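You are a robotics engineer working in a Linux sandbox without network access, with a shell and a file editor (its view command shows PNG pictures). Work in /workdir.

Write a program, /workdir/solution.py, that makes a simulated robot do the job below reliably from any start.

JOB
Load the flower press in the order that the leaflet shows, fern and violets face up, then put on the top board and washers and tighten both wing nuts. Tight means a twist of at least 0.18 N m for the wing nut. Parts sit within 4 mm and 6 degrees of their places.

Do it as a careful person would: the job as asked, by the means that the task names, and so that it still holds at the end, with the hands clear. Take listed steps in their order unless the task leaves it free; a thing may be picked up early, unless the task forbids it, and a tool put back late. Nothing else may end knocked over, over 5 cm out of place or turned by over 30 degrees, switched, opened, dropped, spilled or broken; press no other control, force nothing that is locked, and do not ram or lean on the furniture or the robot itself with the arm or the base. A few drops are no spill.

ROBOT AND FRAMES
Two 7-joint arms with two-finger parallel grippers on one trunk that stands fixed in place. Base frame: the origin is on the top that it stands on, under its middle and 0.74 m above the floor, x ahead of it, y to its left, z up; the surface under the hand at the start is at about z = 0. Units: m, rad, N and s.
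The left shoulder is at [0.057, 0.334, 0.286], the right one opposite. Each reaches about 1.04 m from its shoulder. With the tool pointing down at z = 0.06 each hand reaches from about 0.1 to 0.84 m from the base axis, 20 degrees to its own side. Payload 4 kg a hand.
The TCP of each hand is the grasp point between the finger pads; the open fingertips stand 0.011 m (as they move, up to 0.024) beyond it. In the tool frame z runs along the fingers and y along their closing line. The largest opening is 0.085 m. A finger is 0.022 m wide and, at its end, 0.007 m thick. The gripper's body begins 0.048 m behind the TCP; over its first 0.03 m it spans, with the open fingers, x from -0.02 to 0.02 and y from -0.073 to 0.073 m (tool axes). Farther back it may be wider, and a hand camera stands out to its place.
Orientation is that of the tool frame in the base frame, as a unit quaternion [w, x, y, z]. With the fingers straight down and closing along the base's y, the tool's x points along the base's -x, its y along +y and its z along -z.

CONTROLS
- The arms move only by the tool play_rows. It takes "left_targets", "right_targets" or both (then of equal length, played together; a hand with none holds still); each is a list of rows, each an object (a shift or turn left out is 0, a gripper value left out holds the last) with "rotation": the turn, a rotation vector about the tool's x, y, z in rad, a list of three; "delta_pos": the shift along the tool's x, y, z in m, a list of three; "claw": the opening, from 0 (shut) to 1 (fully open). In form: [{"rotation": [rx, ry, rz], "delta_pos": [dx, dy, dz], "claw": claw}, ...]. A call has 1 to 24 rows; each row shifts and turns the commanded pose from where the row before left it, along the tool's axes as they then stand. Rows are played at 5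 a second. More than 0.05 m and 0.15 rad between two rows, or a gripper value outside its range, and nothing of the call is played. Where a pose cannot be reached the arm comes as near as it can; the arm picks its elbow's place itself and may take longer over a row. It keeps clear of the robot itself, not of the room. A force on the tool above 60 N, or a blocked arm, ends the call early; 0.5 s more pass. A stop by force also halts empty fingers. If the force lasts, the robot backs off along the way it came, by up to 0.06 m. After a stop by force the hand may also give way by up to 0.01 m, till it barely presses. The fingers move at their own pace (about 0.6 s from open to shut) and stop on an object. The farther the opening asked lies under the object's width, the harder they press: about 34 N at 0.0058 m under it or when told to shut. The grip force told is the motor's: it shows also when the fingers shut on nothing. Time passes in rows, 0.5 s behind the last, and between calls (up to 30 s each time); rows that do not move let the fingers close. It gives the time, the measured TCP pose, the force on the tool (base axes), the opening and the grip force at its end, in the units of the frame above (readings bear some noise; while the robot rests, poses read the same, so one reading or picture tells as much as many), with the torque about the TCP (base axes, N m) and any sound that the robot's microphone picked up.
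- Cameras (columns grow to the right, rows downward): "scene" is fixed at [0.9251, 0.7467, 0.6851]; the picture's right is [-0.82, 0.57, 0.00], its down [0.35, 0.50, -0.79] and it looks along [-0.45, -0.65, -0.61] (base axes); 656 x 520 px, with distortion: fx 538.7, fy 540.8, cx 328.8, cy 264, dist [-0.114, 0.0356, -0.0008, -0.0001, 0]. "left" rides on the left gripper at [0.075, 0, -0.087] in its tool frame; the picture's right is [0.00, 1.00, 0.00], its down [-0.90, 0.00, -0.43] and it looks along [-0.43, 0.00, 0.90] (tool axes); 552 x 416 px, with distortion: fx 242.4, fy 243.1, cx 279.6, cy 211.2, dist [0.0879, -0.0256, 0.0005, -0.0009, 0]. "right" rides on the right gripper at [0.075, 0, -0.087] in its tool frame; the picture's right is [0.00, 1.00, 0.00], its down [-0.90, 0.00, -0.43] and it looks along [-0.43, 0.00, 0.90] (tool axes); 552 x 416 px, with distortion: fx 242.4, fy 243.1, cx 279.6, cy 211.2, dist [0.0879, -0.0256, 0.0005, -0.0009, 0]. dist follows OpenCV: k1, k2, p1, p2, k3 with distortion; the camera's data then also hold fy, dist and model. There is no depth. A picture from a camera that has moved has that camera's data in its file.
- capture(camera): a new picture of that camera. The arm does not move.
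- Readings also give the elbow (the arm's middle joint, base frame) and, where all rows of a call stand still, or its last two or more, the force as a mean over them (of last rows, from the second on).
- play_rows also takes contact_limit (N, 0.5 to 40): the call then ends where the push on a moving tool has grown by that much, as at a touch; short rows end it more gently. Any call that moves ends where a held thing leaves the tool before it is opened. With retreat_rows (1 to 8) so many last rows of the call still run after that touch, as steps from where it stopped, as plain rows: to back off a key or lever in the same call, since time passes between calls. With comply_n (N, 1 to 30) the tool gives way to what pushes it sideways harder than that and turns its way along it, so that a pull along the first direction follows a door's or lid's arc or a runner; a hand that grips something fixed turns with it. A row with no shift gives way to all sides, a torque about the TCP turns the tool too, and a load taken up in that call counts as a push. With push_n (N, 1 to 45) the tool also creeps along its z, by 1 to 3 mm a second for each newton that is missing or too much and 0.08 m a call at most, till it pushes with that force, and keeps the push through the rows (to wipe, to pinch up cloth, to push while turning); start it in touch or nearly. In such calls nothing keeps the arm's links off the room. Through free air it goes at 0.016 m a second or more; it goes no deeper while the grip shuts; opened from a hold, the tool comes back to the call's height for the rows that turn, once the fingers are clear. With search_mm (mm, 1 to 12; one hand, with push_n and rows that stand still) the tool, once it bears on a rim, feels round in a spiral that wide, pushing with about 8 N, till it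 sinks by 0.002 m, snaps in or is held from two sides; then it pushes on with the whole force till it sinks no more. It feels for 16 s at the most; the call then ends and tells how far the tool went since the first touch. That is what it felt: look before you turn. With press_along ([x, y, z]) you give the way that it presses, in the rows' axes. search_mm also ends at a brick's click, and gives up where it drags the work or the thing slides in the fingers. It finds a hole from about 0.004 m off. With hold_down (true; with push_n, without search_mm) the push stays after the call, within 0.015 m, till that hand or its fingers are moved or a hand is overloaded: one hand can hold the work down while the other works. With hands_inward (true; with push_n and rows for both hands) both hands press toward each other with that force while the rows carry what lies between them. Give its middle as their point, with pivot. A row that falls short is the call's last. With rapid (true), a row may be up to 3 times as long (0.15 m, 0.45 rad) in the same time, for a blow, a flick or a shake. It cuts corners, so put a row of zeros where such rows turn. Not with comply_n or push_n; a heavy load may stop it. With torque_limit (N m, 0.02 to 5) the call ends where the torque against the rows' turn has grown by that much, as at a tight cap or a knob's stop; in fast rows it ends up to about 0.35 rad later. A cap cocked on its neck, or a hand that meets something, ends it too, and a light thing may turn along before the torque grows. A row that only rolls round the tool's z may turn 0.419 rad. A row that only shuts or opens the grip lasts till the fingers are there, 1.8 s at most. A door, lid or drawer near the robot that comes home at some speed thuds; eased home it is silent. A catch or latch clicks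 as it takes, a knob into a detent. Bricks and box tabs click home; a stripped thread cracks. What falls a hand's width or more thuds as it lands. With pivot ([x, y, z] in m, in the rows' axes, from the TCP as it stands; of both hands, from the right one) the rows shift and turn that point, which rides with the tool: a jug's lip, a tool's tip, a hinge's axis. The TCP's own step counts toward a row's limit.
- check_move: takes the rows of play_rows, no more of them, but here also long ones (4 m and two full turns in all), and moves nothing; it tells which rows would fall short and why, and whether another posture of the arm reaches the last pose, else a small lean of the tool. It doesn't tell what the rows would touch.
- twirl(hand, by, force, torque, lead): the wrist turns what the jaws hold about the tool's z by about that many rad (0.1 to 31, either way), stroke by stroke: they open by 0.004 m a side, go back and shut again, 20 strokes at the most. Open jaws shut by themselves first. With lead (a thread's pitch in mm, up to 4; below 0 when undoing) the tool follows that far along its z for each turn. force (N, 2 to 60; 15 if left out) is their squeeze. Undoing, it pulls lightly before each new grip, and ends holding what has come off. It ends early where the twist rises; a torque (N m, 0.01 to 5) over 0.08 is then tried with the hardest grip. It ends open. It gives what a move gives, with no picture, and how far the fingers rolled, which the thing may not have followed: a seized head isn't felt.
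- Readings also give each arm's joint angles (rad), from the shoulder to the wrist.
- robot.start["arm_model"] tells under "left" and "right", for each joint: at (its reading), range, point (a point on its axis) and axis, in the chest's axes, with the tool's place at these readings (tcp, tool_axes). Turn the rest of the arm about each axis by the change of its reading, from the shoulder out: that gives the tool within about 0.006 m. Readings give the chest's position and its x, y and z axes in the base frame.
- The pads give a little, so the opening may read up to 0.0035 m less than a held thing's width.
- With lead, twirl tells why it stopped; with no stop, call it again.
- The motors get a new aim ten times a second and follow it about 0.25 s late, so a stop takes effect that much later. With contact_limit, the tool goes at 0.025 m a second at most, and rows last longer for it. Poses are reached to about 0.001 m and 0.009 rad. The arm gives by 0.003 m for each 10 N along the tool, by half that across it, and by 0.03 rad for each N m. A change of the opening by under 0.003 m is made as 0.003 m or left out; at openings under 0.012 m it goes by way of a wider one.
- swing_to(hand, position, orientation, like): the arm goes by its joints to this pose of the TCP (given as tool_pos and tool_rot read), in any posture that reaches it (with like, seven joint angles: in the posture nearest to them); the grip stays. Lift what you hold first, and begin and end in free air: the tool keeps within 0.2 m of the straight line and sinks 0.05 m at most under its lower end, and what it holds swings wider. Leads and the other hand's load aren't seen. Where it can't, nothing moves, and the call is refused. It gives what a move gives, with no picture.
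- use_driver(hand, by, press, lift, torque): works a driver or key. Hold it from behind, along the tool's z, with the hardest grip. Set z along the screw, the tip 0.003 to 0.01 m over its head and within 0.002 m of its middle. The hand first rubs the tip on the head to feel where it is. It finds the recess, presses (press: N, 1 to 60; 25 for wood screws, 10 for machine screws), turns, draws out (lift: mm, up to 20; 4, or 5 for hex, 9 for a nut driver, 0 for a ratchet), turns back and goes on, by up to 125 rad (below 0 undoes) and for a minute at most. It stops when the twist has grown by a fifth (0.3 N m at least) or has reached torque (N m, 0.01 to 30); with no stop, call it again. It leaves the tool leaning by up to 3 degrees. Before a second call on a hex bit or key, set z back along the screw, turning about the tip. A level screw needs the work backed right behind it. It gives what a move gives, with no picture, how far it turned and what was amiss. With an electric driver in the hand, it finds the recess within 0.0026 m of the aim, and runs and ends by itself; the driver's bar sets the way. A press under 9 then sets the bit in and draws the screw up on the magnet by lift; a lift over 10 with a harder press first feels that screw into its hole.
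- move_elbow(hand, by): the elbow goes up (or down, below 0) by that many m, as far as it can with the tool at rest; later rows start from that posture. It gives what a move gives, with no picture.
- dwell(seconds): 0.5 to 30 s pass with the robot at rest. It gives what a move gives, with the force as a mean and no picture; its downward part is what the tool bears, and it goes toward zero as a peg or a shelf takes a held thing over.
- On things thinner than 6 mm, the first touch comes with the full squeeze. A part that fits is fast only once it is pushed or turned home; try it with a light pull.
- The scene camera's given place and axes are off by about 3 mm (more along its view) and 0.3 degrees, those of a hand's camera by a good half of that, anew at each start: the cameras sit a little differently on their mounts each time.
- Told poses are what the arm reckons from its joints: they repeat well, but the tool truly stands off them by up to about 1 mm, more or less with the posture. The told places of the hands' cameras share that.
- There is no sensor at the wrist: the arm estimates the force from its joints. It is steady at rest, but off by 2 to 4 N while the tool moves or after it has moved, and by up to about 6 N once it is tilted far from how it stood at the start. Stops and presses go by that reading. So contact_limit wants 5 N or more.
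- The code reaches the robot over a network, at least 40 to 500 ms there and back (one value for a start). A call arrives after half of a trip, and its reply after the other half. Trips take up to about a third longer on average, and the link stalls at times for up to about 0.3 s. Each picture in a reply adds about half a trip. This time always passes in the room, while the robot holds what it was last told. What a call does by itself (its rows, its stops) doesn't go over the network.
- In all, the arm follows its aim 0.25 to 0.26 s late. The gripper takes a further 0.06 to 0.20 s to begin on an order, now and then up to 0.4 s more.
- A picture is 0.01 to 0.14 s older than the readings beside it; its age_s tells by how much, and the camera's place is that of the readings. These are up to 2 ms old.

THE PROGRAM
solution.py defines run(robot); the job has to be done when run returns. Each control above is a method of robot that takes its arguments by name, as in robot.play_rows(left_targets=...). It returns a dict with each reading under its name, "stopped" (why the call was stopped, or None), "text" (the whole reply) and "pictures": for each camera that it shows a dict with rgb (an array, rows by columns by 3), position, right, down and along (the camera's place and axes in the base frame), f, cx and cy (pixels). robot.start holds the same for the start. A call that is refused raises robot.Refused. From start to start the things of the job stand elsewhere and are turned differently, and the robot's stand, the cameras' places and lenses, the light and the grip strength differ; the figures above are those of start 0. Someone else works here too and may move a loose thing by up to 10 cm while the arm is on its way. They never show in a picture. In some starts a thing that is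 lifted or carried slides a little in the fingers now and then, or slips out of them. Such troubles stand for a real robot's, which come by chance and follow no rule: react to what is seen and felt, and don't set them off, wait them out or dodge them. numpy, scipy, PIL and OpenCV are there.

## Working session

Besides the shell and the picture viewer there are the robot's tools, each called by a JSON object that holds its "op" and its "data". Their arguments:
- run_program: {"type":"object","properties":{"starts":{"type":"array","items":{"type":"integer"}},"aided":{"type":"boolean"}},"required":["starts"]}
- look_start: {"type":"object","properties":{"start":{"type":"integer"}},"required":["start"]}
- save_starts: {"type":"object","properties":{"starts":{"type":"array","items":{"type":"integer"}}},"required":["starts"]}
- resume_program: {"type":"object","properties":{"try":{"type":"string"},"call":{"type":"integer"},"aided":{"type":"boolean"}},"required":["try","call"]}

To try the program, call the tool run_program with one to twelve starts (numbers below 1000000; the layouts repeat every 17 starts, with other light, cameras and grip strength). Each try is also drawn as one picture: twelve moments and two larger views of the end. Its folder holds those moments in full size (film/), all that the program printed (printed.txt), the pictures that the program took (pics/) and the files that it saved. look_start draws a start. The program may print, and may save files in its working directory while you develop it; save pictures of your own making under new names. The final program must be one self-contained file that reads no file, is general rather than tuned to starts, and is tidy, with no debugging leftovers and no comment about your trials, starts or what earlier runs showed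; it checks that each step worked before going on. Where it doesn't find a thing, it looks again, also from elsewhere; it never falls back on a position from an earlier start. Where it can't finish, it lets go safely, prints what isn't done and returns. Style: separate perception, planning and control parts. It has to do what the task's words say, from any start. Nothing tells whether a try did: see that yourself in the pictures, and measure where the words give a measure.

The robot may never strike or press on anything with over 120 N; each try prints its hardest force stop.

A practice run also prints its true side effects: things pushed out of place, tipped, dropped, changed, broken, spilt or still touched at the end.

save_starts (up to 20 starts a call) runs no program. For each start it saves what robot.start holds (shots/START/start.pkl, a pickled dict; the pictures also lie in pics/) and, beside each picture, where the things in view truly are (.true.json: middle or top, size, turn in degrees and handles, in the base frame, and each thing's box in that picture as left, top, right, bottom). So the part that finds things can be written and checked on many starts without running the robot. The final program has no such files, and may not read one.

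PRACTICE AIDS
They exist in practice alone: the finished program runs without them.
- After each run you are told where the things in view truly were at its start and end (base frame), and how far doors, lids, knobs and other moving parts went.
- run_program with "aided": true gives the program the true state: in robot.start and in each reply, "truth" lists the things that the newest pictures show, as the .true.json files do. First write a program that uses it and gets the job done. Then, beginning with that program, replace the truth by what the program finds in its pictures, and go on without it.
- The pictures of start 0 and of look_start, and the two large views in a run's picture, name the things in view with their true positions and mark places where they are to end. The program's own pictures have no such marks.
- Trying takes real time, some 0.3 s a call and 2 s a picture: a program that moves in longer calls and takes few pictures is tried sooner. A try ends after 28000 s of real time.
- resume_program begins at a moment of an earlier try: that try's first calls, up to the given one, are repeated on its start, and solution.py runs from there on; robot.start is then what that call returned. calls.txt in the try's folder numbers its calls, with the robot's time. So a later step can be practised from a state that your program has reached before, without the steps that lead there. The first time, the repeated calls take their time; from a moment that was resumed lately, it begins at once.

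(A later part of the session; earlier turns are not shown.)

{"op": "run_program", "data": {"starts": [1700,1701,1702,1703,1704,1705,1706,1707,1708,1709,1710,1711]}}

```text
start 1700: the program ran to its end; ended at 883 s after 559 calls; force stops 0; side effects: none; picture: runs/044_start1700/film.png
truly, at the start (base frame, m): press base middle [0.45, 0.08, 0.032], turned 90.0 degrees; vent card middle [0.584, -0.146, 0.016], turned 92.0 degrees; fern blotter middle [0.439, 0.335, 0.015], turned 97.0 degrees; cover blotter middle [0.42, -0.152, 0.015], turned 92.0 degrees; vent card middle [0.338, -0.156, 0.016], turned 92.0 degrees; violet blotter middle [0.502, -0.149, 0.015], turned 92.0 degrees; cover blotter middle [0.601, 0.356, 0.015], turned 97.0 degrees; vent card middle [0.52, 0.345, 0.016], turned 97.0 degrees; top board middle [0.357, 0.324, 0.02], turned 97.0 degrees; washer middle [0.426, -0.286, 0.015], turned 92.0 degrees; washer middle [0.422, 0.468, 0.015], turned 97.0 degrees; wing nut middle [0.496, -0.302, 0.013], turned 64.0 degrees; wing nut middle [0.502, 0.478, 0.016], turned -173.0 degrees; left sheet rack middle [0.462, -0.177, 0.009], turned 92.0 degrees; flower press leaflet middle [0.175, -0.016, 0.133], turned 92.0 degrees; right sheet rack middle [0.476, 0.366, 0.009], turned 97.0 degrees
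truly, at the end (base frame, m): press base middle [0.45, 0.083, 0.032], turned 80.0 degrees; fern blotter middle [0.449, 0.083, 0.024], turned 80.0 degrees; vent card middle [0.45, 0.082, 0.021], turned 80.0 degrees; violet blotter middle [0.449, 0.083, 0.031], turned 80.0 degrees; cover blotter middle [0.449, 0.083, 0.026], turned 80.0 degrees; vent card middle [0.45, 0.083, 0.028], turned 80.0 degrees; top board middle [0.449, 0.082, 0.043], turned -99.0 degrees; washer middle [0.439, 0.012, 0.049], turned 85.0 degrees; washer middle [0.462, 0.154, 0.049], turned -122.0 degrees; wing nut middle [0.462, 0.154, 0.06], turned -31.0 degrees; wing nut middle [0.438, 0.012, 0.06], turned 160.0 degrees; seedling tray middle [0.38, 0.91, 0.194], turned -90.0 degrees; moisture meter middle [0.65, 0.867, 0.17], turned -90.0 degrees
Done: the press is loaded and both wing nuts are tight.
robot time 883.1 cpu 34 pics 95

start 1701: the program ran to its end; ended at 1150 s after 754 calls; force stops 0; side effects: none; picture: runs/044_start1701/film.png
truly, at the start (base frame, m): press base middle [0.45, -0.02, 0.032], turned 90.0 degrees; vent card middle [0.58, -0.289, 0.016], turned 86.0 degrees; fern blotter middle [0.416, 0.221, 0.015], turned 87.0 degrees; cover blotter middle [0.417, -0.278, 0.015], turned 86.0 degrees; vent card middle [0.335, -0.272, 0.016], turned 86.0 degrees; violet blotter middle [0.499, -0.283, 0.015], turned 86.0 degrees; cover blotter middle [0.58, 0.212, 0.015], turned 87.0 degrees; vent card middle [0.498, 0.216, 0.016], turned 87.0 degrees; top board middle [0.334, 0.226, 0.02], turned 87.0 degrees; washer middle [0.409, -0.412, 0.015], turned 86.0 degrees; washer middle [0.425, 0.355, 0.015], turned 87.0 degrees; wing nut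 middle [0.489, -0.417, 0.016], turned 176.0 degrees; wing nut middle [0.35, 0.444, 0.007], turned -145.0 degrees; left sheet rack middle [0.456, -0.307, 0.009], turned 86.0 degrees; right sheet rack middle [0.459, 0.245, 0.009], turned 87.0 degrees; flower press leaflet middle [0.17, -0.02, 0.133], turned 90.0 degrees
truly, at the end (base frame, m): press base middle [0.543, 0.011, 0.032], turned 144.0 degrees; vent card middle [0.543, 0.012, 0.035], turned -35.0 degrees; fern blotter middle [0.544, 0.011, 0.024], turned 144.0 degrees; cover blotter middle [0.544, 0.012, 0.026], turned -36.0 degrees; vent card middle [0.543, 0.012, 0.021], turned 144.0 degrees; violet blotter middle [0.544, 0.012, 0.031], turned 145.0 degrees; cover blotter middle [0.543, 0.011, 0.033], turned -35.0 degrees; vent card middle [0.544, 0.011, 0.028], turned 144.0 degrees; top board middle [0.543, 0.011, 0.043], turned 145.0 degrees; washer middle [0.485, 0.053, 0.049], turned -13.0 degrees; wing nut middle [0.485, 0.053, 0.06], turned -108.0 degrees; wing nut middle [0.602, -0.031, 0.06], turned -140.0 degrees
Trouble: the fern blotter slipped out of the right hand.
Trouble: the cover blotter slipped out of the right hand.
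Trouble: the cover blotter slipped out of the right hand.
Trouble: the cover blotter slipped out of the left hand.
Done: the press is loaded and both wing nuts are tight.
robot time 1149.7 cpu 58 pics 130

start 1702: the program ran to its end; ended at 2561 s after 1373 calls; force stops 0; side effects: none; picture: runs/044_start1702/film.png
truly, at the start (base frame, m): press base middle [0.403, 0.021, 0.032], turned 135.0 degrees; vent card middle [0.671, -0.053, 0.016], turned 132.0 degrees; fern blotter middle [0.225, 0.178, 0.015], turned 135.0 degrees; cover blotter middle [0.549, -0.163, 0.015], turned 132.0 degrees; vent card middle [0.488, -0.217, 0.016], turned 132.0 degrees; violet blotter middle [0.61, -0.108, 0.015], turned 132.0 degrees; cover blotter middle [0.34, 0.295, 0.015], turned 135.0 degrees; vent card middle [0.282, 0.236, 0.016], turned 135.0 degrees; top board middle [0.167, 0.119, 0.02], turned 135.0 degrees; washer middle [0.639, -0.261, 0.015], turned 132.0 degrees; washer middle [0.13, 0.272, 0.015], turned 135.0 degrees; wing nut middle [0.703, -0.243, 0.007], turned -84.0 degrees; wing nut middle [0.026, 0.235, 0.007], turned -76.0 degrees; flower press leaflet middle [0.259, -0.231, 0.133], turned 133.0 degrees; left sheet rack middle [0.597, -0.154, 0.009], turned 132.0 degrees; right sheet rack middle [0.235, 0.225, 0.009], turned 135.0 degrees
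truly, at the end (base frame, m): press base middle [0.403, 0.021, 0.032], turned 135.0 degrees; fern blotter middle [0.404, 0.021, 0.024], turned -45.0 degrees; cover blotter middle [0.403, 0.021, 0.026], turned -45.0 degrees; vent card middle [0.403, 0.021, 0.021], turned 135.0 degrees; violet blotter middle [0.404, 0.021, 0.031], turned 135.0 degrees; vent card middle [0.403, 0.021, 0.028], turned 135.0 degrees; top board middle [0.403, 0.021, 0.042], turned 135.0 degrees; washer middle [0.454, -0.03, 0.049], turned 157.0 degrees; washer middle [0.352, 0.072, 0.049], turned 21.0 degrees; wing nut middle [0.352, 0.072, 0.066], turned 43.0 degrees; moisture meter middle [-0.013, 0.719, 0.17], turned -45.0 degrees; copper watering jug middle [0.093, 0.915, 0.223], turned 155.0 degrees
Trouble: the vent card slipped out of the right hand.
Trouble: the fern blotter slipped out of the right hand.
Trouble: the vent card slipped out of the right hand.
Trouble: the top board does not go over the studs.
Trouble: the press is not where it was.
Trouble: the wing nut slipped out of the left hand.
Trouble: the fingers did not shut on it squarely.
Trouble: the next part is nowhere to be seen or out of reach.
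Trouble: the next part is nowhere to be seen or out of reach.
Trouble: the next part is nowhere to be seen or out of reach.
Trouble: the next part is nowhere to be seen or out of reach.
Trouble: the next part is nowhere to be seen or out of reach.
Trouble: the next part is nowhere to be seen or out of reach.
Trouble: the next part is nowhere to be seen or out of reach.
Trouble: the next part is nowhere to be seen or out of reach.
Trouble: the next part is nowhere to be seen or out of reach.
Trouble: the next part is nowhere to be seen or out of reach.
Trouble: the next part is nowhere to be seen or out of reach.
Trouble: the next part is nowhere to be seen or out of reach.
Trouble: the next part is nowhere to be seen or out of reach.
Trouble: the next part is nowhere to be seen or out of reach.
Giving up, as a step failed 14 times. Not done: putting on the wing nuts, tightening the wing nuts.
robot time 2561.0 cpu 225 pics 320

start 1703: the program ran to its end; ended at 765 s after 514 calls; force stops 0; side effects: none; picture: runs/044_start1703/film.png
truly, at the start (base frame, m): press base middle [0.45, -0.02, 0.032], turned 90.0 degrees; vent card middle [0.598, -0.289, 0.016], turned 80.0 degrees; fern blotter middle [0.431, 0.245, 0.015], turned 96.0 degrees; cover blotter middle [0.437, -0.26, 0.015], turned 80.0 degrees; vent card middle [0.356, -0.246, 0.016], turned 80.0 degrees; violet blotter middle [0.518, -0.274, 0.015], turned 80.0 degrees; cover blotter middle [0.595, 0.263, 0.015], turned 96.0 degrees; vent card middle [0.513, 0.254, 0.016], turned 96.0 degrees; top board middle [0.35, 0.237, 0.02], turned 96.0 degrees; washer middle [0.414, -0.392, 0.015], turned 80.0 degrees; washer middle [0.418, 0.379, 0.015], turned 96.0 degrees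; wing nut middle [0.515, -0.401, 0.013], turned 78.0 degrees; wing nut middle [0.497, 0.387, 0.016], turned -174.0 degrees; left sheet rack middle [0.473, -0.293, 0.009], turned 80.0 degrees; right sheet rack middle [0.469, 0.276, 0.009], turned 96.0 degrees; flower press leaflet middle [0.17, -0.014, 0.133], turned 92.0 degrees
truly, at the end (base frame, m): press base middle [0.449, -0.019, 0.032], turned 88.0 degrees; vent card middle [0.45, -0.019, 0.028], turned 87.0 degrees; fern blotter middle [0.449, -0.019, 0.024], turned 88.0 degrees; cover blotter middle [0.449, -0.019, 0.026], turned 87.0 degrees; vent card middle [0.449, -0.019, 0.021], turned 88.0 degrees; top board middle [0.448, -0.019, 0.043], turned 88.0 degrees; washer middle [0.446, -0.091, 0.049], turned -177.0 degrees; washer middle [0.453, 0.053, 0.049], turned 26.0 degrees; wing nut middle [0.446, -0.09, 0.06], turned 176.0 degrees; wing nut middle [0.452, 0.053, 0.06], turned 146.0 degrees; seedling tray middle [0.38, 0.81, 0.194], turned -90.0 degrees
Trouble: the washer is not on its stud.
Trouble: the wing nut slipped out of the left hand.
Done: the press is loaded and both wing nuts are tight.
robot time 765.3 cpu 32 pics 87

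start 1704: the program ran to its end; ended at 823 s after 577 calls; force stops 0; side effects: none; picture: runs/044_start1704/film.png
truly, at the start (base frame, m): press base middle [0.45, -0.02, 0.032], turned 90.0 degrees; vent card middle [0.608, -0.248, 0.016], turned 94.0 degrees; fern blotter middle [0.418, 0.235, 0.015], turned 83.0 degrees; cover blotter middle [0.444, -0.26, 0.015], turned 94.0 degrees; vent card middle [0.362, -0.266, 0.016], turned 94.0 degrees; violet blotter middle [0.526, -0.254, 0.015], turned 94.0 degrees; cover blotter middle [0.581, 0.216, 0.015], turned 83.0 degrees; vent card middle [0.499, 0.226, 0.016], turned 83.0 degrees; top board middle [0.336, 0.245, 0.02], turned 83.0 degrees; washer middle [0.455, -0.394, 0.015], turned 94.0 degrees; washer middle [0.434, 0.368, 0.015], turned 83.0 degrees; wing nut middle [0.525, -0.402, 0.013], turned -34.0 degrees; wing nut middle [0.514, 0.359, 0.016], turned 173.0 degrees; left sheet rack middle [0.487, -0.283, 0.009], turned 94.0 degrees; right sheet rack middle [0.462, 0.256, 0.009], turned 83.0 degrees; flower press leaflet middle [0.169, -0.026, 0.133], turned 89.0 degrees
truly, at the end (base frame, m): press base middle [0.451, -0.017, 0.032], turned 86.0 degrees; vent card middle [0.452, -0.018, 0.028], turned 86.0 degrees; fern blotter middle [0.451, -0.018, 0.024], turned 85.0 degrees; vent card middle [0.451, -0.017, 0.021], turned 86.0 degrees; violet blotter middle [0.451, -0.017, 0.031], turned 86.0 degrees; cover blotter middle [0.451, -0.016, 0.033], turned 86.0 degrees; top board middle [0.451, -0.016, 0.043], turned 86.0 degrees; washer middle [0.446, -0.089, 0.049], turned 152.0 degrees; washer middle [0.456, 0.055, 0.049], turned -15.0 degrees; wing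 nut middle [0.446, -0.089, 0.06], turned -179.0 degrees; wing nut middle [0.457, 0.055, 0.06], turned 152.0 degrees
Trouble: the wing nut slipped out of the right hand.
Trouble: no arm can get there.
Trouble: no arm can get there.
Done: the press is loaded and both wing nuts are tight.
robot time 823.0 cpu 39 pics 103

start 1705: the program ran to its end; ended at 766 s after 508 calls; force stops 0; side effects: none; picture: runs/044_start1705/film.png
truly, at the start (base frame, m): press base middle [0.418, -0.006, 0.032], turned 112.0 degrees; vent card middle [0.353, -0.261, 0.016], turned 43.0 degrees; fern blotter middle [0.599, 0.203, 0.015], turned 48.0 degrees; cover blotter middle [0.242, -0.141, 0.015], turned 43.0 degrees; vent card middle [0.186, -0.08, 0.016], turned 43.0 degrees; violet blotter middle [0.298, -0.201, 0.015], turned 43.0 degrees; cover blotter middle [0.722, 0.094, 0.015], turned 48.0 degrees; vent card middle [0.66, 0.149, 0.016], turned 48.0 degrees; top board middle [0.538, 0.258, 0.02], turned 48.0 degrees; washer middle [0.689, 0.303, 0.015], turned 48.0 degrees; wing nut middle [0.199, -0.291, 0.016], turned 133.0 degrees; wing nut middle [0.749, 0.249, 0.016], turned 138.0 degrees; flower press leaflet middle [0.227, 0.2, 0.133], turned 42.0 degrees; left sheet rack middle [0.251, -0.188, 0.009], turned 43.0 degrees; right sheet rack middle [0.647, 0.195, 0.009], turned 48.0 degrees
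truly, at the end (base frame, m): press base middle [0.418, -0.006, 0.032], turned 103.0 degrees; vent card middle [0.419, -0.006, 0.035], turned 103.0 degrees; fern blotter middle [0.418, -0.006, 0.024], turned -77.0 degrees; cover blotter middle [0.419, -0.006, 0.026], turned 103.0 degrees; vent card middle [0.418, -0.008, 0.021], turned -77.0 degrees; violet blotter middle [0.419, -0.007, 0.031], turned 104.0 degrees; cover blotter middle [0.418, -0.006, 0.033], turned 104.0 degrees; vent card middle [0.418, -0.006, 0.028], turned 103.0 degrees; top board middle [0.418, -0.006, 0.043], turned 104.0 degrees; washer middle [0.435, -0.076, 0.049], turned 35.0 degrees; washer middle [0.401, 0.064, 0.049], turned 66.0 degrees; wing nut middle [0.402, 0.064, 0.06], turned -7.0 degrees; wing nut middle [0.435, -0.076, 0.06], turned -7.0 degrees
Trouble: the top board slipped out of the left hand.
Done: the press is loaded and both wing nuts are tight.
robot time 765.8 cpu 32 pics 88

start 1706: the program ran to its end; ended at 920 s after 591 calls; force stops 0; side effects: none; picture: runs/044_start1706/film.png
truly, at the start (base frame, m): press base middle [0.445, 0.021, 0.032], turned 45.0 degrees; vent card middle [0.402, -0.246, 0.016], turned 47.0 degrees; fern blotter middle [0.61, 0.213, 0.015], turned 50.0 degrees; cover blotter middle [0.281, -0.135, 0.015], turned 47.0 degrees; vent card middle [0.221, -0.08, 0.016], turned 47.0 degrees; violet blotter middle [0.342, -0.191, 0.015], turned 47.0 degrees; cover blotter middle [0.737, 0.108, 0.015], turned 50.0 degrees; vent card middle [0.674, 0.16, 0.016], turned 50.0 degrees; top board middle [0.547, 0.265, 0.02], turned 50.0 degrees; washer middle [0.191, -0.235, 0.015], turned 47.0 degrees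; washer middle [0.696, 0.315, 0.015], turned 50.0 degrees; wing nut middle [0.246, -0.264, 0.013], turned 42.0 degrees; wing nut middle [0.758, 0.264, 0.016], turned 140.0 degrees; flower press leaflet middle [0.253, 0.224, 0.133], turned 47.0 degrees; left sheet rack middle [0.294, -0.182, 0.009], turned 47.0 degrees; right sheet rack middle [0.658, 0.206, 0.009], turned 50.0 degrees
truly, at the end (base frame, m): press base middle [0.44, 0.021, 0.032], turned 41.0 degrees; vent card middle [0.44, 0.02, 0.035], turned 41.0 degrees; fern blotter middle [0.44, 0.02, 0.024], turned -139.0 degrees; cover blotter middle [0.441, 0.021, 0.026], turned 41.0 degrees; vent card middle [0.44, 0.021, 0.021], turned 41.0 degrees; violet blotter middle [0.441, 0.02, 0.031], turned 41.0 degrees; cover blotter middle [0.441, 0.021, 0.033], turned 40.0 degrees; vent card middle [0.44, 0.02, 0.028], turned 41.0 degrees; top board middle [0.44, 0.021, 0.043], turned 42.0 degrees; washer middle [0.386, -0.026, 0.049], turned 155.0 degrees; washer middle [0.494, 0.068, 0.049], turned -126.0 degrees; wing nut middle [0.494, 0.068, 0.06], turned 107.0 degrees; wing nut middle [0.386, -0.026, 0.06], turned 147.0 degrees
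Trouble: no arm can get there.
Done: the press is loaded and both wing nuts are tight.
robot time 920.3 cpu 34 pics 103

start 1707: the program ran to its end; ended at 971 s after 562 calls; force stops 0; side effects: none; picture: runs/044_start1707/film.png
truly, at the start (base frame, m): press base middle [0.445, 0.021, 0.032], turned 45.0 degrees; vent card middle [0.376, -0.244, 0.016], turned 47.0 degrees; fern blotter middle [0.595, 0.201, 0.015], turned 46.0 degrees; cover blotter middle [0.256, -0.132, 0.015], turned 47.0 degrees; vent card middle [0.196, -0.076, 0.016], turned 47.0 degrees; violet blotter middle [0.316, -0.188, 0.015], turned 47.0 degrees; cover blotter middle [0.713, 0.087, 0.015], turned 46.0 degrees; vent card middle [0.654, 0.144, 0.016], turned 46.0 degrees; top board middle [0.536, 0.258, 0.02], turned 46.0 degrees; washer middle [0.165, -0.231, 0.015], turned 47.0 degrees; washer middle [0.689, 0.296, 0.015], turned 46.0 degrees; wing nut middle [0.223, -0.286, 0.016], turned 137.0 degrees; wing nut middle [0.731, 0.371, 0.007], turned 141.0 degrees; flower press leaflet middle [0.273, 0.241, 0.133], turned 40.0 degrees; left sheet rack middle [0.268, -0.179, 0.009], turned 47.0 degrees; right sheet rack middle [0.642, 0.191, 0.009], turned 46.0 degrees
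truly, at the end (base frame, m): press base middle [0.448, 0.018, 0.032], turned 41.0 degrees; vent card middle [0.448, 0.018, 0.035], turned 41.0 degrees; fern blotter middle [0.449, 0.018, 0.024], turned -139.0 degrees; cover blotter middle [0.448, 0.018, 0.026], turned 41.0 degrees; vent card middle [0.448, 0.018, 0.021], turned 41.0 degrees; violet blotter middle [0.449, 0.018, 0.031], turned 42.0 degrees; cover blotter middle [0.449, 0.018, 0.033], turned 41.0 degrees; vent card middle [0.449, 0.018, 0.028], turned 41.0 degrees; top board middle [0.449, 0.019, 0.043], turned 42.0 degrees; washer middle [0.395, -0.029, 0.05], turned 136.0 degrees; washer middle [0.502, 0.066, 0.049], turned -137.0 degrees; wing nut middle [0.394, -0.029, 0.06], turned -22.0 degrees; wing nut middle [0.502, 0.066, 0.06], turned 134.0 degrees
Trouble: the fingers did not shut on it squarely.
Done: the press is loaded and both wing nuts are tight.
robot time 970.7 cpu 44 pics 95

start 1708: the program ran to its end; ended at 934 s after 568 calls; force stops 0; side effects: none; picture: runs/044_start1708/film.png
truly, at the start (base frame, m): press base middle [0.426, -0.018, 0.032], turned 110.0 degrees; vent card middle [0.374, -0.245, 0.016], turned 45.0 degrees; fern blotter middle [0.604, 0.223, 0.015], turned 40.0 degrees; cover blotter middle [0.258, -0.129, 0.015], turned 45.0 degrees; vent card middle [0.2, -0.071, 0.016], turned 45.0 degrees; violet blotter middle [0.316, -0.187, 0.015], turned 45.0 degrees; cover blotter middle [0.71, 0.097, 0.015], turned 40.0 degrees; vent card middle [0.657, 0.16, 0.016], turned 40.0 degrees; top board middle [0.552, 0.286, 0.02], turned 40.0 degrees; washer middle [0.164, -0.225, 0.015], turned 45.0 degrees; washer middle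 [0.708, 0.308, 0.015], turned 40.0 degrees; wing nut middle [0.215, -0.327, 0.007], turned -93.0 degrees; wing nut middle [0.759, 0.247, 0.016], turned 130.0 degrees; flower press leaflet middle [0.274, 0.24, 0.133], turned 45.0 degrees; left sheet rack middle [0.269, -0.177, 0.009], turned 45.0 degrees; right sheet rack middle [0.651, 0.208, 0.009], turned 40.0 degrees
truly, at the end (base frame, m): press base middle [0.429, -0.013, 0.032], turned 104.0 degrees; fern blotter middle [0.429, -0.014, 0.024], turned -77.0 degrees; cover blotter middle [0.428, -0.012, 0.026], turned 104.0 degrees; vent card middle [0.429, -0.012, 0.021], turned -77.0 degrees; violet blotter middle [0.428, -0.012, 0.031], turned 104.0 degrees; cover blotter middle [0.429, -0.012, 0.033], turned -76.0 degrees; vent card middle [0.429, -0.012, 0.028], turned -76.0 degrees; top board middle [0.429, -0.012, 0.043], turned -76.0 degrees; washer middle [0.413, 0.057, 0.049], turned -99.0 degrees; wing nut middle [0.447, -0.083, 0.06], turned -172.0 degrees; wing nut middle [0.412, 0.057, 0.06], turned 2.0 degrees
Done: the press is loaded and both wing nuts are tight.
robot time 933.8 cpu 34 pics 97

start 1709: the program ran to its end; ended at 899 s after 582 calls; force stops 0; side effects: none; picture: runs/044_start1709/film.png
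truly, at the start (base frame, m): press base middle [0.45, 0.08, 0.032], turned 90.0 degrees; vent card middle [0.596, -0.163, 0.016], turned 88.0 degrees; fern blotter middle [0.438, 0.325, 0.015], turned 93.0 degrees; cover blotter middle [0.432, -0.158, 0.015], turned 88.0 degrees; vent card middle [0.35, -0.156, 0.016], turned 88.0 degrees; violet blotter middle [0.514, -0.161, 0.015], turned 88.0 degrees; cover blotter middle [0.602, 0.335, 0.015], turned 93.0 degrees; vent card middle [0.52, 0.33, 0.016], turned 93.0 degrees; top board middle [0.357, 0.321, 0.02], turned 93.0 degrees; washer middle [0.429, -0.292, 0.015], turned 88.0 degrees; washer middle [0.432, 0.459, 0.015], turned 93.0 degrees; wing nut middle [0.469, -0.33, 0.007], turned -115.0 degrees; wing nut middle [0.39, 0.48, 0.008], turned -9.0 degrees; right sheet rack middle [0.478, 0.354, 0.009], turned 93.0 degrees; flower press leaflet middle [0.183, 0.013, 0.133], turned 95.0 degrees; left sheet rack middle [0.472, -0.185, 0.009], turned 88.0 degrees
truly, at the end (base frame, m): press base middle [0.452, 0.084, 0.032], turned 84.0 degrees; vent card middle [0.452, 0.083, 0.035], turned 84.0 degrees; fern blotter middle [0.452, 0.083, 0.024], turned 84.0 degrees; vent card middle [0.452, 0.083, 0.021], turned 84.0 degrees; violet blotter middle [0.452, 0.083, 0.031], turned 84.0 degrees; cover blotter middle [0.453, 0.083, 0.026], turned 84.0 degrees; vent card middle [0.452, 0.084, 0.028], turned 84.0 degrees; top board middle [0.452, 0.084, 0.043], turned 85.0 degrees; washer middle [0.459, 0.155, 0.049], turned -118.0 degrees; wing nut middle [0.459, 0.155, 0.06], turned -29.0 degrees; wing nut middle [0.445, 0.012, 0.06], turned 157.0 degrees; seedling tray middle [0.38, 0.91, 0.194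], turned -90.0 degrees; moisture meter middle [0.65, 0.867, 0.17], turned -90.0 degrees
Trouble: the right arm finds no free way.
Done: the press is loaded and both wing nuts are tight.
robot time 899.3 cpu 39 pics 95

start 1710: the program ran to its end; ended at 958 s after 612 calls; force stops 0; side effects: none; picture: runs/044_start1710/film.png
truly, at the start (base frame, m): press base middle [0.445, 0.021, 0.032], turned 45.0 degrees; vent card middle [0.374, -0.245, 0.016], turned 45.0 degrees; fern blotter middle [0.603, 0.178, 0.015], turned 47.0 degrees; cover blotter middle [0.258, -0.129, 0.015], turned 45.0 degrees; vent card middle [0.2, -0.071, 0.016], turned 45.0 degrees; violet blotter middle [0.316, -0.187, 0.015], turned 45.0 degrees; cover blotter middle [0.722, 0.066, 0.015], turned 47.0 degrees; vent card middle [0.662, 0.122, 0.016], turned 47.0 degrees; top board middle [0.543, 0.234, 0.02], turned 47.0 degrees; washer middle [0.164, -0.225, 0.015], turned 45.0 degrees; washer middle [0.695, 0.275, 0.015], turned 47.0 degrees; wing nut middle [0.175, -0.288, 0.007], turned -41.0 degrees; wing nut middle [0.679, 0.305, 0.013], turned 38.0 degrees; flower press leaflet middle [0.249, 0.214, 0.133], turned 47.0 degrees; left sheet rack middle [0.269, -0.177, 0.009], turned 45.0 degrees; right sheet rack middle [0.65, 0.169, 0.009], turned 47.0 degrees
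truly, at the end (base frame, m): press base middle [0.473, 0.041, 0.032], turned 40.0 degrees; vent card middle [0.473, 0.041, 0.035], turned -141.0 degrees; fern blotter middle [0.473, 0.041, 0.024], turned -140.0 degrees; cover blotter middle [0.474, 0.042, 0.026], turned 39.0 degrees; vent card middle [0.473, 0.043, 0.021], turned 39.0 degrees; violet blotter middle [0.474, 0.041, 0.031], turned 40.0 degrees; cover blotter middle [0.474, 0.042, 0.033], turned 39.0 degrees; vent card middle [0.473, 0.041, 0.028], turned 40.0 degrees; top board middle [0.474, 0.042, 0.043], turned 40.0 degrees; washer middle [0.528, 0.087, 0.049], turned -30.0 degrees; washer middle [0.418, -0.005, 0.049], turned 108.0 degrees; wing nut middle [0.418, -0.005, 0.06], turned 89.0 degrees; wing nut middle [0.528, 0.087, 0.06], turned 103.0 degrees
Trouble: the vent card slipped out of the left hand.
Done: the press is loaded and both wing nuts are tight.
robot time 958.1 cpu 44 pics 102

start 1711: the program ran to its end; ended at 1104 s after 684 calls; force stops 0; side effects: none; picture: runs/044_start1711/film.png
truly, at the start (base frame, m): press base middle [0.445, 0.021, 0.032], turned 45.0 degrees; vent card middle [0.385, -0.234, 0.016], turned 47.0 degrees; fern blotter middle [0.594, 0.201, 0.015], turned 45.0 degrees; cover blotter middle [0.264, -0.123, 0.015], turned 47.0 degrees; vent card middle [0.204, -0.067, 0.016], turned 47.0 degrees; violet blotter middle [0.325, -0.178, 0.015], turned 47.0 degrees; cover blotter middle [0.71, 0.086, 0.015], turned 45.0 degrees; vent card middle [0.652, 0.144, 0.016], turned 45.0 degrees; top board middle [0.535, 0.259, 0.02], turned 45.0 degrees; washer middle [0.174, -0.222, 0.015], turned 47.0 degrees; washer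 middle [0.688, 0.296, 0.015], turned 45.0 degrees; wing nut middle [0.174, -0.282, 0.007], turned 170.0 degrees; wing nut middle [0.718, 0.373, 0.007], turned 85.0 degrees; flower press leaflet middle [0.27, 0.231, 0.133], turned 46.0 degrees; right sheet rack middle [0.641, 0.191, 0.009], turned 45.0 degrees; left sheet rack middle [0.277, -0.17, 0.009], turned 47.0 degrees
truly, at the end (base frame, m): press base middle [0.442, 0.02, 0.032], turned 40.0 degrees; fern blotter middle [0.442, 0.02, 0.024], turned -140.0 degrees; cover blotter middle [0.443, 0.02, 0.026], turned 40.0 degrees; vent card middle [0.444, 0.02, 0.021], turned 40.0 degrees; violet blotter middle [0.443, 0.02, 0.031], turned 40.0 degrees; cover blotter middle [0.443, 0.02, 0.033], turned 40.0 degrees; vent card middle [0.443, 0.02, 0.028], turned 40.0 degrees; top board middle [0.442, 0.021, 0.043], turned 40.0 degrees; washer middle [0.388, -0.027, 0.049], turned 102.0 degrees; washer middle [0.497, 0.066, 0.049], turned -140.0 degrees; wing nut middle [0.388, -0.027, 0.06], turned 80.0 degrees; wing nut middle [0.497, 0.066, 0.06], turned 91.0 degrees
Trouble: the fingers did not shut on it squarely.
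Done: the press is loaded and both wing nuts are tight.
robot time 1103.6 cpu 55 pics 124
```

```bash
cd /workdir && grep -nE "====|!!|SOUND" runs/044_start1702/trace.txt | cut -c1-220 | head -70
```

```text
24:  85.5 w  143 !! lower right [402.4  20.7  42.4][135.2   0.5   0.2] Trouble the vent card slipped out of the right hand
25:  85.5 w  143 !! load_layer False vent card Trouble the vent card slipped out of the right hand
29:  89.3 w  151 load_layer True vent card -> None ======
42: 116.2 w  206 !! load_layer False fern blotter Trouble the fern blotter slipped out of the right hand
67: 182.9 w  336 load_layer True fern blotter -> None ======
86: 223.4 w  417 load_layer False cover blotter -> None ======
100: 251.8 w  465 !! load_layer False vent card Trouble the vent card slipped out of the right hand
125: 323.4 w  597 load_layer True vent card -> None ======
144: 361.5 w  675 load_layer False violet blotter -> None ======
163: 395.7 w  747 load_layer False cover blotter -> None ======
182: 431.3 w  820 load_layer False vent card -> None ======
227: 520.1 w 1023 !! load_layer False top board Trouble the top board does not go over the studs
259: 588.7 w 1130 load_layer True top board -> None ======
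293: 653.1 w 1277 put_on_stud False washer -> None ======
307: 681.9 w 1325 !! put_on_stud False washer Trouble the press is not where it was
344: 753.6 w 1474 put_on_stud True washer -> None ======
362: 813.3 w 1560 !! lift  Trouble the wing nut slipped out of the left hand
363: 813.3 w 1560 !! put_on_stud False wing nut Trouble the wing nut slipped out of the left hand
380: 871.8 w 1636 !! close_on right Grasp([ 703.6 -250.4   30.5][-265.   -13.3    0. ] feel=False c30) <wing nut [ 711.7 -245.3    9.1] y-84.5 t92.2 r-13 s0.87> BadGrip the fingers did not shut on it squarely
381: 871.8 w 1636 !! lift  BadGrip the fingers did not shut on it squarely
382: 871.8 w 1636 !! put_on_stud True wing nut BadGrip the fingers did not shut on it squarely
449:1049.4 w 1946 put_on_stud True wing nut -> None ======
453:1053.9 w 1953 !! measure_brass left <wing nut [ 427.7 -284.9    3.5] y0.0 t0.0 r0 s0.88> [ 433.5 -263.4   88.1][75.  20.1  0. ] NotThere no brass part lies where one was expected
472:1142.4 w 2085 !! begin  NoWay no arm can get there
473:1142.4 w 2085 !! work_free <wing nut [-10.8 294.7   7.8] y-127.7 t90.5 r20 s0.82> NoWay no arm can get there
494:1274.9 w 2263 !! measure_brass left <wing nut [-32.2 329.4   7. ] y-149.6 t88.5 r18 s0.88> [-72.7 315.8  71.9][210.   40.1   0. ] NotThere no brass part lies where one was expected
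517:1348.5 w 2351 !! put_on_stud False wing nut Trouble the next part is nowhere to be seen or out of reach
526:1367.9 w 2376 !! measure_brass right <wing nut [ 426.9 -284.9    3.5] y0.0 t0.0 r0 s0.88> [ 426.9 -284.9   92. ][210.   0.   0.] NotThere no brass part lies where one was expected
537:1387.7 w 2402 !! measure_brass right <wing nut [ 337.6 -186.9    3.5] y0.0 t0.0 r0 s0.66> [ 337.6 -186.9   92. ][210.   0.   0.] NotThere no brass part lies where one was expected
549:1426.4 w 2449 !! put_on_stud True wing nut Trouble the next part is nowhere to be seen or out of reach
557:1459.3 w 2491 !! measure_brass right <wing nut [ 427.9 -284.9    3.5] y0.0 t0.0 r0 s0.87> [ 427.9 -284.9   92. ][240.   0.   0.] NotThere no brass part lies where one was expected
578:1530.9 w 2577 !! put_on_stud True wing nut Trouble the next part is nowhere to be seen or out of reach
587:1553.9 w 2604 !! measure_brass right <wing nut [ 426.9 -285.7    3.5] y0.0 t0.0 r0 s0.87> [ 426.9 -285.7   92. ][210.   0.   0.] NotThere no brass part lies where one was expected
600:1576.7 w 2632 !! measure_brass right <washer [405.1 336.4  11.2] y0.0 t0.0 r0 s0.80> [385.8 325.2  88.1][210.   20.1   0. ] NotThere no brass part lies where one was expected
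613:1622.1 w 2687 !! put_on_stud True wing nut Trouble the next part is nowhere to be seen or out of reach
621:1640.1 w 2708 !! measure_brass right <wing nut [ 426.6 -285.4    3.5] y0.0 t0.0 r0 s0.85> [ 432.4 -263.8   88.1][75.  20.1  0. ] NotThere no brass part lies where one was expected
643:1699.1 w 2783 !! put_on_stud True wing nut Trouble the next part is nowhere to be seen or out of reach
651:1725.4 w 2817 !! measure_brass right <wing nut [ 427.  -285.6    3.5] y0.0 t0.0 r0 s0.87> [ 427.  -285.6   92. ][240.   0.   0.] NotThere no brass part lies where one was expected
672:1799.3 w 2907 !! put_on_stud True wing nut Trouble the next part is nowhere to be seen or out of reach
681:1819.3 w 2932 !! measure_brass right <wing nut [ 426.2 -284.5    3.5] y0.0 t0.0 r0 s0.86> [ 426.2 -284.5   92. ][210.   0.   0.] NotThere no brass part lies where one was expected
693:1842.7 w 2961 !! measure_brass right <wing nut [ 334.3 -182.     3.5] y0.0 t0.0 r0 s0.69> [ 356.6 -182.    88.1][180.  -20.1   0. ] NotThere no brass part lies where one was expected
704:1886.7 w 3013 !! put_on_stud True wing nut Trouble the next part is nowhere to be seen or out of reach
712:1911.7 w 3041 !! measure_brass left <wing nut [ 426.7 -285.5    3.5] y0.0 t0.0 r0 s0.88> [ 432.5 -264.    88.1][255.  -20.1   0. ] NotThere no brass part lies where one was expected
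715:1916.2 w 3048 !! measure_brass left <wing nut [ 341.6 -192.9    3.5] y0.0 t0.0 r0 s0.65> [ 341.6 -192.9   92. ][240.   0.   0.] NotThere no brass part lies where one was expected
724:1953.0 w 3091 !! measure_brass left <washer [289.  468.4  11.2] y0.0 t0.0 r0 s0.69> [289.  468.4  92. ][240.   0.   0.] NotThere no brass part lies where one was expected
739:1993.0 w 3143 !! put_on_stud True wing nut Trouble the next part is nowhere to be seen or out of reach
749:2023.2 w 3183 !! measure_brass left <wing nut [252.1 516.7   3.5] y0.0 t0.0 r0 s0.72> [252.1 516.7  92. ][105.   0.   0.] NotThere no brass part lies where one was expected
769:2091.4 w 3270 !! put_on_stud True wing nut Trouble the next part is nowhere to be seen or out of reach
778:2111.3 w 3298 !! measure_brass right <wing nut [ 427.5 -283.     3.5] y0.0 t0.0 r0 s0.89> [ 433.3 -261.5   88.1][75.  20.1  0. ] NotThere no brass part lies where one was expected
788:2131.9 w 3328 !! measure_brass right <wing nut [492.  236.5   3.5] y0.0 t0.0 r0 s0.71> [492.  214.2  88.1][ 90.  -20.1   0. ] NotThere no brass part lies where one was expected
793:2141.2 w 3341 !! measure_brass right <wing nut [ 336.8 -183.2    3.5] y0.0 t0.0 r0 s0.67> [ 336.8 -160.9   88.1][90.  20.1  0. ] NotThere no brass part lies where one was expected
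805:2180.0 w 3391 !! put_on_stud True wing nut Trouble the next part is nowhere to be seen or out of reach
822:2232.2 w 3454 !! measure_brass right <wing nut [ 355.5 -205.9    3.5] y0.0 t0.0 r0 s0.74> [ 355.5 -205.9   92. ][240.   0.   0.] NotThere no brass part lies where one was expected
835:2274.9 w 3508 !! put_on_stud True wing nut Trouble the next part is nowhere to be seen or out of reach
843:2299.6 w 3539 !! measure_brass right <wing nut [ 426.5 -285.2    3.5] y0.0 t0.0 r0 s0.88> [ 426.5 -285.2   92. ][210.   0.   0.] NotThere no brass part lies where one was expected
863:2377.3 w 3634 !! measure_brass right <wing nut [ 346.2 -191.4    3.5] y0.0 t0.0 r0 s0.69> [ 346.2 -191.4   92. ][210.   0.   0.] NotThere no brass part lies where one was expected
868:2384.6 w 3644 !! put_on_stud True wing nut Trouble the next part is nowhere to be seen or out of reach
876:2405.3 w 3667 !! measure_brass left <wing nut [ 427.8 -284.2    3.5] y0.0 t0.0 r0 s0.89> [ 433.6 -262.7   88.1][255.  -20.1   0. ] NotThere no brass part lies where one was expected
895:2471.8 w 3749 !! put_on_stud True wing nut Trouble the next part is nowhere to be seen or out of reach
904:2492.1 w 3772 !! measure_brass right <wing nut [ 426.2 -284.9    3.5] y0.0 t0.0 r0 s0.88> [ 426.2 -284.9   92. ][240.   0.   0.] NotThere no brass part lies where one was expected
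925:2555.6 w 3848 !! put_on_stud True wing nut Trouble the next part is nowhere to be seen or out of reach
```

View /workdir/runs/044_start1702/film.png

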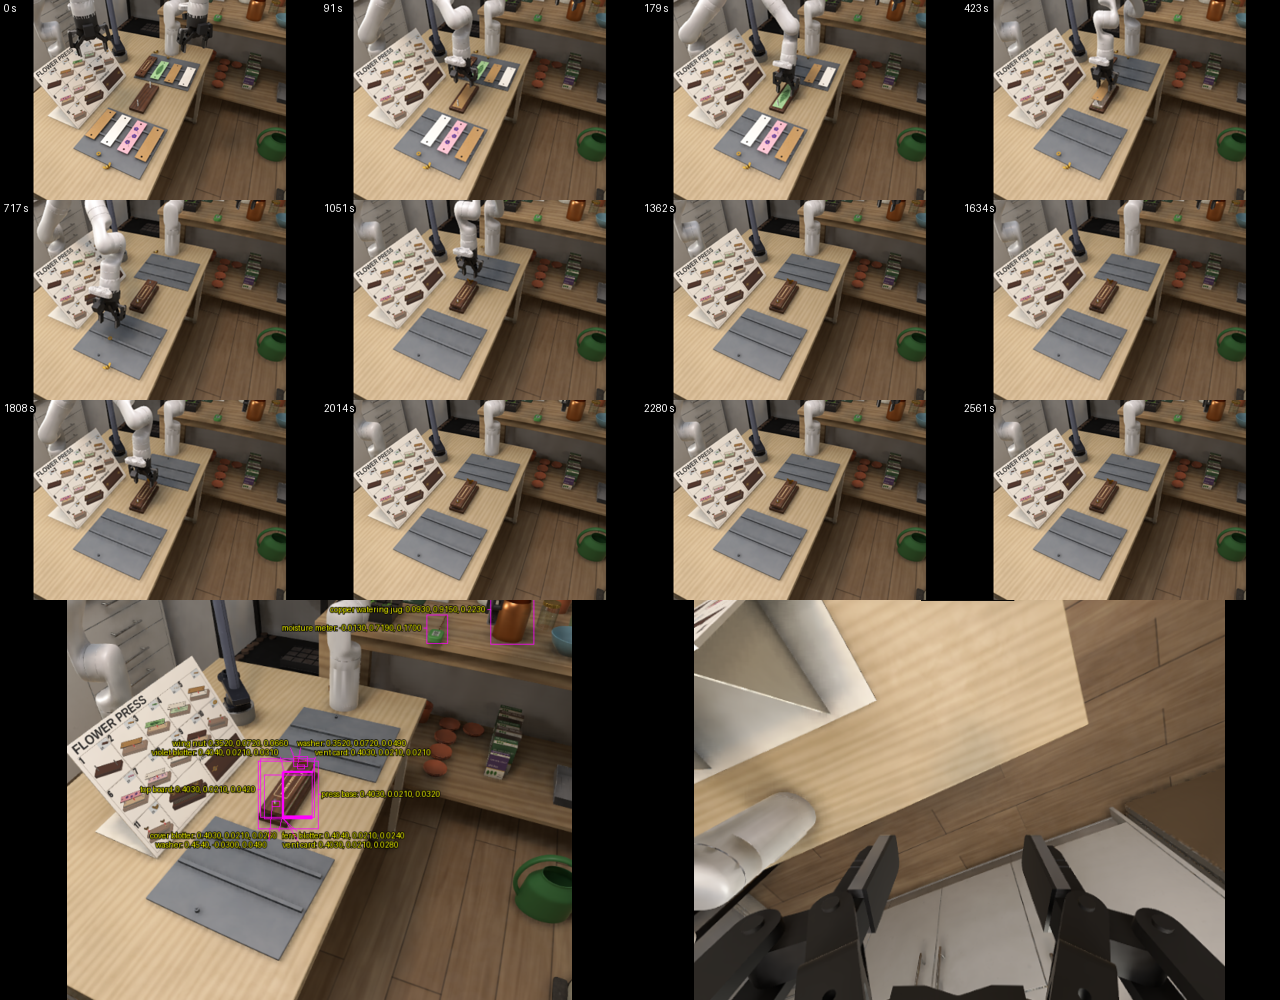

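```bash
cd /workdir && sed -n '345,366p;449,520p' runs/044_start1702/trace.txt | cut -c1-260
```

```text
 753.6 w 1474 @call 472 put_on_stud wing nut
 758.3 w 1480 begin  -> Opt(right [-25.7 205.4 108.2][135.  -20.1   0. ] c16) 
 758.3 w 1481 brass_spots V89 0.0120 -> (<wing nut [ 26.3 230.5   3.5] y0.0 t0.0 r0 s1.00>) 
 760.7 w 1485 measure_brass right <wing nut [ 29.6 234.9   3.5] y0.0 t0.0 r0 s1.00> [ 45.4 219.1  88.1][135.  -20.1   0. ] -> <wing nut [ 34.6 236.8   7. ] y104.3 t90.2 r-0 s0.91> 
 765.8 w 1492 begin  -> Opt(right [101.1 224.8  93.4][-255.7  -11.8    0. ] c43) 
 765.8 w 1493 brass_spots V91 0.0070 -> (<wing nut [ 25.9 233.2  -1.5] y0.0 t0.0 r0 s0.92>) 
 768.6 w 1498 measure_brass right <wing nut [ 34.6 236.8   7. ] y104.3 t90.2 r-0 s0.91> [ 30.6 218.   90.6][-255.7  -11.8    0. ] -> <wing nut [ 33.8 237.1   7. ] y-75.4 t89.4 r1 s0.94> 
 779.6 w 1528     swing_to None 
 798.2 w 1538 begin  -> Opt(left [ -5.2 154.6  85.7][-165.4   40.     0. ] c83) 
 798.2 w 1540 brass_spots V93 0.0071 -> (<wing nut [ 27.3 236.2  -1.4] y0.0 t0.0 r0 s0.97>) 
 801.3 w 1545 measure_brass left <wing nut [ 33.8 237.1   7. ] y-75.4 t89.4 r1 s0.94> [-27.1 221.3  75.4][-165.4   40.     0. ] -> <wing nut [ 35.9 237.7   9. ] y-77.2 t102.3 r4 s0.85> 
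 805.5 w 1549 settle left [ 15.6 232.9  47.6][-167.2   40.     0. ] -> None err [-0.1  0.   0.3][-0.2  0.   0.1]
 807.4 w 1551 lower left [ 15.6 232.9  25.6][-167.2   40.     0. ] -> -0.0001 err [ 0.1  0.2 -0.1][-0.2  0.1  0.1] F[-1.4, 0.4, 1.2]
 811.5 w 1557 shut left 0.0360 0.0000 -> None gap 0.0359 F 23.2 [ 15.6 233.   25.7][192.7  40.    0. ]
 811.5 w 1557 hold left <wing nut [ 35.9 237.7   9. ] y-77.2 t102.3 r4 s0.85> 0.0145 -> None <wing nut [ 5.2 -0.2 26.2] y87.4 t117.7 r-3 s0.85>
 811.5 w 1557 close_on left Grasp([ 15.6 232.9  25.6][-167.2   40.     0. ] feel=False c107) <wing nut [ 35.9 237.7   9. ] y-77.2 t102.3 r4 s0.85> -> None gap 0.0359 F 23.2 J [ 2.8  0.8  0.2  2.4  0.1  0.6 -2.9]
 811.5 w 1560     stop stopped in row 3 (left hand): the held thing left the tool; the commanded pose is now the measured one
 813.3 w 1560 !! lift  Trouble the wing nut slipped out of the left hand
 813.3 w 1560 !! put_on_stud False wing nut Trouble the wing nut slipped out of the left hand
 825.6 w 1575 begin  -> Opt(left [402.2  19.7 115. ][315.   0.   0.] c0) 
 825.6 w 1576 measure_press V95 -> True <press base [403.2  20.7  20. ] y134.9 t0.0 r0 s1.00>
 825.6 w 1576 seen_on_stud (V95) wing nut 0 -> None 
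1049.4 w 1946 put_on_stud True wing nut -> None ======
1049.4 w 1946 @call 627 put_on_stud wing nut
1053.9 w 1951 begin  -> Opt(left [ 451.  -198.2   88.1][75.  20.1  0. ] c14) 
1053.9 w 1953 brass_spots V120 0.0120 -> () 
1053.9 w 1953 !! measure_brass left <wing nut [ 427.7 -284.9    3.5] y0.0 t0.0 r0 s0.88> [ 433.5 -263.4   88.1][75.  20.1  0. ] NotThere no brass part lies where one was expected
1067.9 w 1970 begin  -> Opt(left [-86.6 240.9  76.7][240.   40.1   0. ] c32) 
1067.9 w 1971 brass_spots V121 0.0120 -> (<wing nut [-17.7 291.5   3.5] y0.0 t0.0 r0 s0.93>) 
1070.3 w 1975 measure_brass left <washer [  5.1 279.7  11.2] y0.0 t0.0 r0 s1.00> [-15.8 243.4  76.7][240.   40.1   0. ] -> <wing nut [ -8.3 290.2  11.4] y61.4 t118.5 r-4 s0.90> 
1085.2 w 1994 begin  -> Opt(left [-22.3 295.1  82.7][ 30.  -34.4   0. ] c32) 
1089.0 w 1998 lower left [-22.3 295.1  22.7][ 30.  -34.4   0. ] -> 0.0003 err [-0.1 -0.2  0.3][-0.   0.1  0. ] F[-0.6, 1.2, 1.1]
1094.0 w 2004 sweep left [-22.3 295.1  22.7][ 30.  -34.4   0. ] [-38.3 322.8  22.7][ 30.  -34.4   0. ] -> None 
1094.0 w 2004 work_free <wing nut [ -8.3 290.2  11.4] y61.4 t118.5 r-4 s0.90> -> None 
1094.0 w 2024     move_elbow None 
1115.6 w 2037 begin  -> Opt(left [-113.2  266.4   72.1][210.   40.1   0. ] c28) 
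1115.6 w 2038 brass_spots V123 0.0073 -> (<wing nut [-25.1 309.   -1.2] y0.0 t0.0 r0 s0.96>) 
1118.1 w 2042 measure_brass left <wing nut [-21.1 312.4  11.4] y61.4 t118.5 r-4 s0.90> [-64.  294.8  72.1][210.   40.1   0. ] -> <wing nut [-17.7 306.6  11.4] y-115.4 t121.3 r1 s0.88> 
1128.6 w 2060 begin  -> Opt(left [-28.9 303.7  82.7][190.   34.4   0. ] c33) 
1131.7 w 2063 lower left [-28.9 303.7  22.7][190.   34.4   0. ] -> -0.0000 err [ 0.1 -0.1 -0. ][ 0.2 -0.4 -0.1] F[-1.0, 1.5, 2.2]
1136.7 w 2070 sweep left [-28.9 303.7  22.7][190.   34.4   0. ] [-23.4 272.2  22.7][190.   34.4   0. ] -> None 
1136.7 w 2070 work_free <wing nut [-17.7 306.6  11.4] y-115.4 t121.3 r1 s0.88> -> None 
1139.9 w 2074 begin  -> Opt(left [-118.4  284.4   71.7][180.   40.1   0. ] c28) 
1139.9 w 2076 brass_spots V125 0.0070 -> (<wing nut [-17.2 299.9  -1.5] y0.0 t0.0 r0 s0.94>) 
1142.4 w 2079 measure_brass left <wing nut [-13.2 281.4  11.4] y-115.4 t121.3 r1 s0.88> [-61.7 284.4  71.7][180.   40.1   0. ] -> <wing nut [-10.8 294.7   7.8] y-127.7 t90.5 r20 s0.82> 
1142.4 w 2085 !! begin  NoWay no arm can get there
1142.4 w 2085 !! work_free <wing nut [-10.8 294.7   7.8] y-127.7 t90.5 r20 s0.82> NoWay no arm can get there
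1151.4 w 2109     swing_to None 
1164.2 w 2111 brass_spots V -> (<wing nut [ -3.3 283.3   3.5] y0.0 t0.0 r0 s1.00>,<washer [461.8 -69.6  11.2] y0.0 t0.0 r0 s0.30>,<wing nut [ 428.4 -284.6    3.5] y0.0 t0.0 r0 s0.88>) 
1176.5 w 2125 begin  -> Opt(left [-103.   250.5   72.4][210.   40.1   0. ] c28) 
1176.5 w 2126 brass_spots V128 0.0077 -> (<wing nut [-18.4 299.7  -0.8] y0.0 t0.0 r0 s0.92>) 
1178.7 w 2130 measure_brass left <wing nut [-10.8 294.7   7.8] y-127.7 t90.5 r20 s0.82> [-53.8 278.9  72.4][210.   40.1   0. ] -> <wing nut [-10.4 295.    7.6] y-126.7 t93.1 r17 s0.80> 
1193.5 w 2149 begin  -> Opt(left [-24.6 301.5  82.7][ 30.  -34.4   0. ] c183) 
1196.7 w 2152 lower left [-24.6 301.5  22.7][ 30.  -34.4   0. ] -> 0.0002 err [-0.2  0.3  0.2][-0.1  0.1 -0.1] F[0.2, 0.5, 1.1]
1201.5 w 2158 sweep left [-24.6 301.5  22.7][ 30.  -34.4   0. ] [-40.6 329.2  22.7][ 30.  -34.4   0. ] -> None 
1201.5 w 2158 work_free <wing nut [-10.4 295.    7.6] y-126.7 t93.1 r17 s0.80> -> None 
1201.5 w 2179     move_elbow None 
1224.0 w 2191 begin  -> Opt(left [-115.5  272.8   71.9][210.   40.1   0. ] c28) 
1224.0 w 2192 brass_spots V130 0.0072 -> (<wing nut [-24.2 314.7  -1.3] y0.0 t0.0 r0 s0.93>) 
1226.3 w 2196 measure_brass left <wing nut [-23.2 317.2   7.6] y-126.7 t93.1 r17 s0.80> [-66.4 301.2  71.9][210.   40.1   0. ] -> <wing nut [-19.4 307.2   7. ] y-149.6 t88.5 r18 s0.88> 
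1244.9 w 2220 begin  -> Opt(left [-31.  316.1  82.7][ 30.  -34.4   0. ] c47) 
1248.2 w 2224 lower left [-31.  316.1  22.7][ 30.  -34.4   0. ] -> 0.0003 err [-0.1  0.1  0.3][-0.1 -0.1 -0.1] F[-0.7, 1.1, 1.7]
1253.0 w 2230 sweep left [-31.  316.1  22.7][ 30.  -34.4   0. ] [-47.  343.8  22.7][ 30.  -34.4   0. ] -> None 
1253.0 w 2230 work_free <wing nut [-19.4 307.2   7. ] y-149.6 t88.5 r18 s0.88> -> None 
1253.0 w 2249     move_elbow None 
1274.9 w 2262 begin  -> Opt(left [-121.8  287.4   71.9][210.   40.1   0. ] c28) 
1274.9 w 2263 brass_spots V132 0.0072 -> () 
1274.9 w 2263 !! measure_brass left <wing nut [-32.2 329.4   7. ] y-149.6 t88.5 r18 s0.88> [-72.7 315.8  71.9][210.   40.1   0. ] NotThere no brass part lies where one was expected
1281.3 w 2270 begin  -> Opt(left [352.3 112.6 287.4][270.   11.5   0. ] c2) 
1281.3 w 2271 brass_spots V133 -> () 
1281.3 w 2274     move_elbow None 
1286.3 w 2276 begin  -> Opt(left [450.   40.7 287.4][270.   11.5   0. ] c2) 
1286.3 w 2278 brass_spots V134 -> () 
1290.5 w 2282 begin  -> Opt(left [235.2  20.3 287.4][210.   11.5   0. ] c2) 
1290.5 w 2284 brass_spots V135 -> () 
1295.2 w 2288 begin  -> Opt(left [435.6 295.1 288.8][240.   25.2   0. ] c3) 
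1295.2 w 2290 brass_spots V136 -> () 
1309.7 w 2305 begin  -> Opt(right [200.  291.2 288.8][270.   25.2   0. ] c3) 
1309.7 w 2307 brass_spots V137 -> () 
1314.9 w 2312 begin  -> Opt(right [671.2   0.  288.8][180.   25.2   0. ] c3) 
1314.9 w 2314 brass_spots V138 -> () 
1319.5 w 2318 begin  -> Opt(right [ 490.7 -320.   287.4][180.   11.5   0. ] c2) 
1319.5 w 2320 brass_spots V139 -> () 
1323.7 w 2326     move_elbow None 
1332.5 w 2333 begin  -> Opt(left [ 261.9 -212.8  262.5][240.   -5.7   0. ] c8) 
1332.5 w 2334 brass_spots V140 -> () 
1338.7 w 2340 begin  -> Opt(left [685.6 295.1 288.8][240.   25.2   0. ] c3) 
1338.7 w 2341 brass_spots V141 -> () 
1348.5 w 2350 begin  -> Opt(right [ 675.1 -334.4  288.8][210.   25.2   0. ] c3) 
1348.5 w 2351 brass_spots V142 -> () 
1348.5 w 2351 !! put_on_stud False wing nut Trouble the next part is nowhere to be seen or out of reach
1354.0 w 2357 begin  -> Opt(right [403.6  20.7 115. ][134.9   0.    0. ] c0) 
1354.0 w 2358 measure_press V143 -> True <press base [402.1  19.9  20. ] y135.1 t0.0 r0 s1.00>
1354.0 w 2358 seen_on_stud (V143) wing nut 0 -> None 
```

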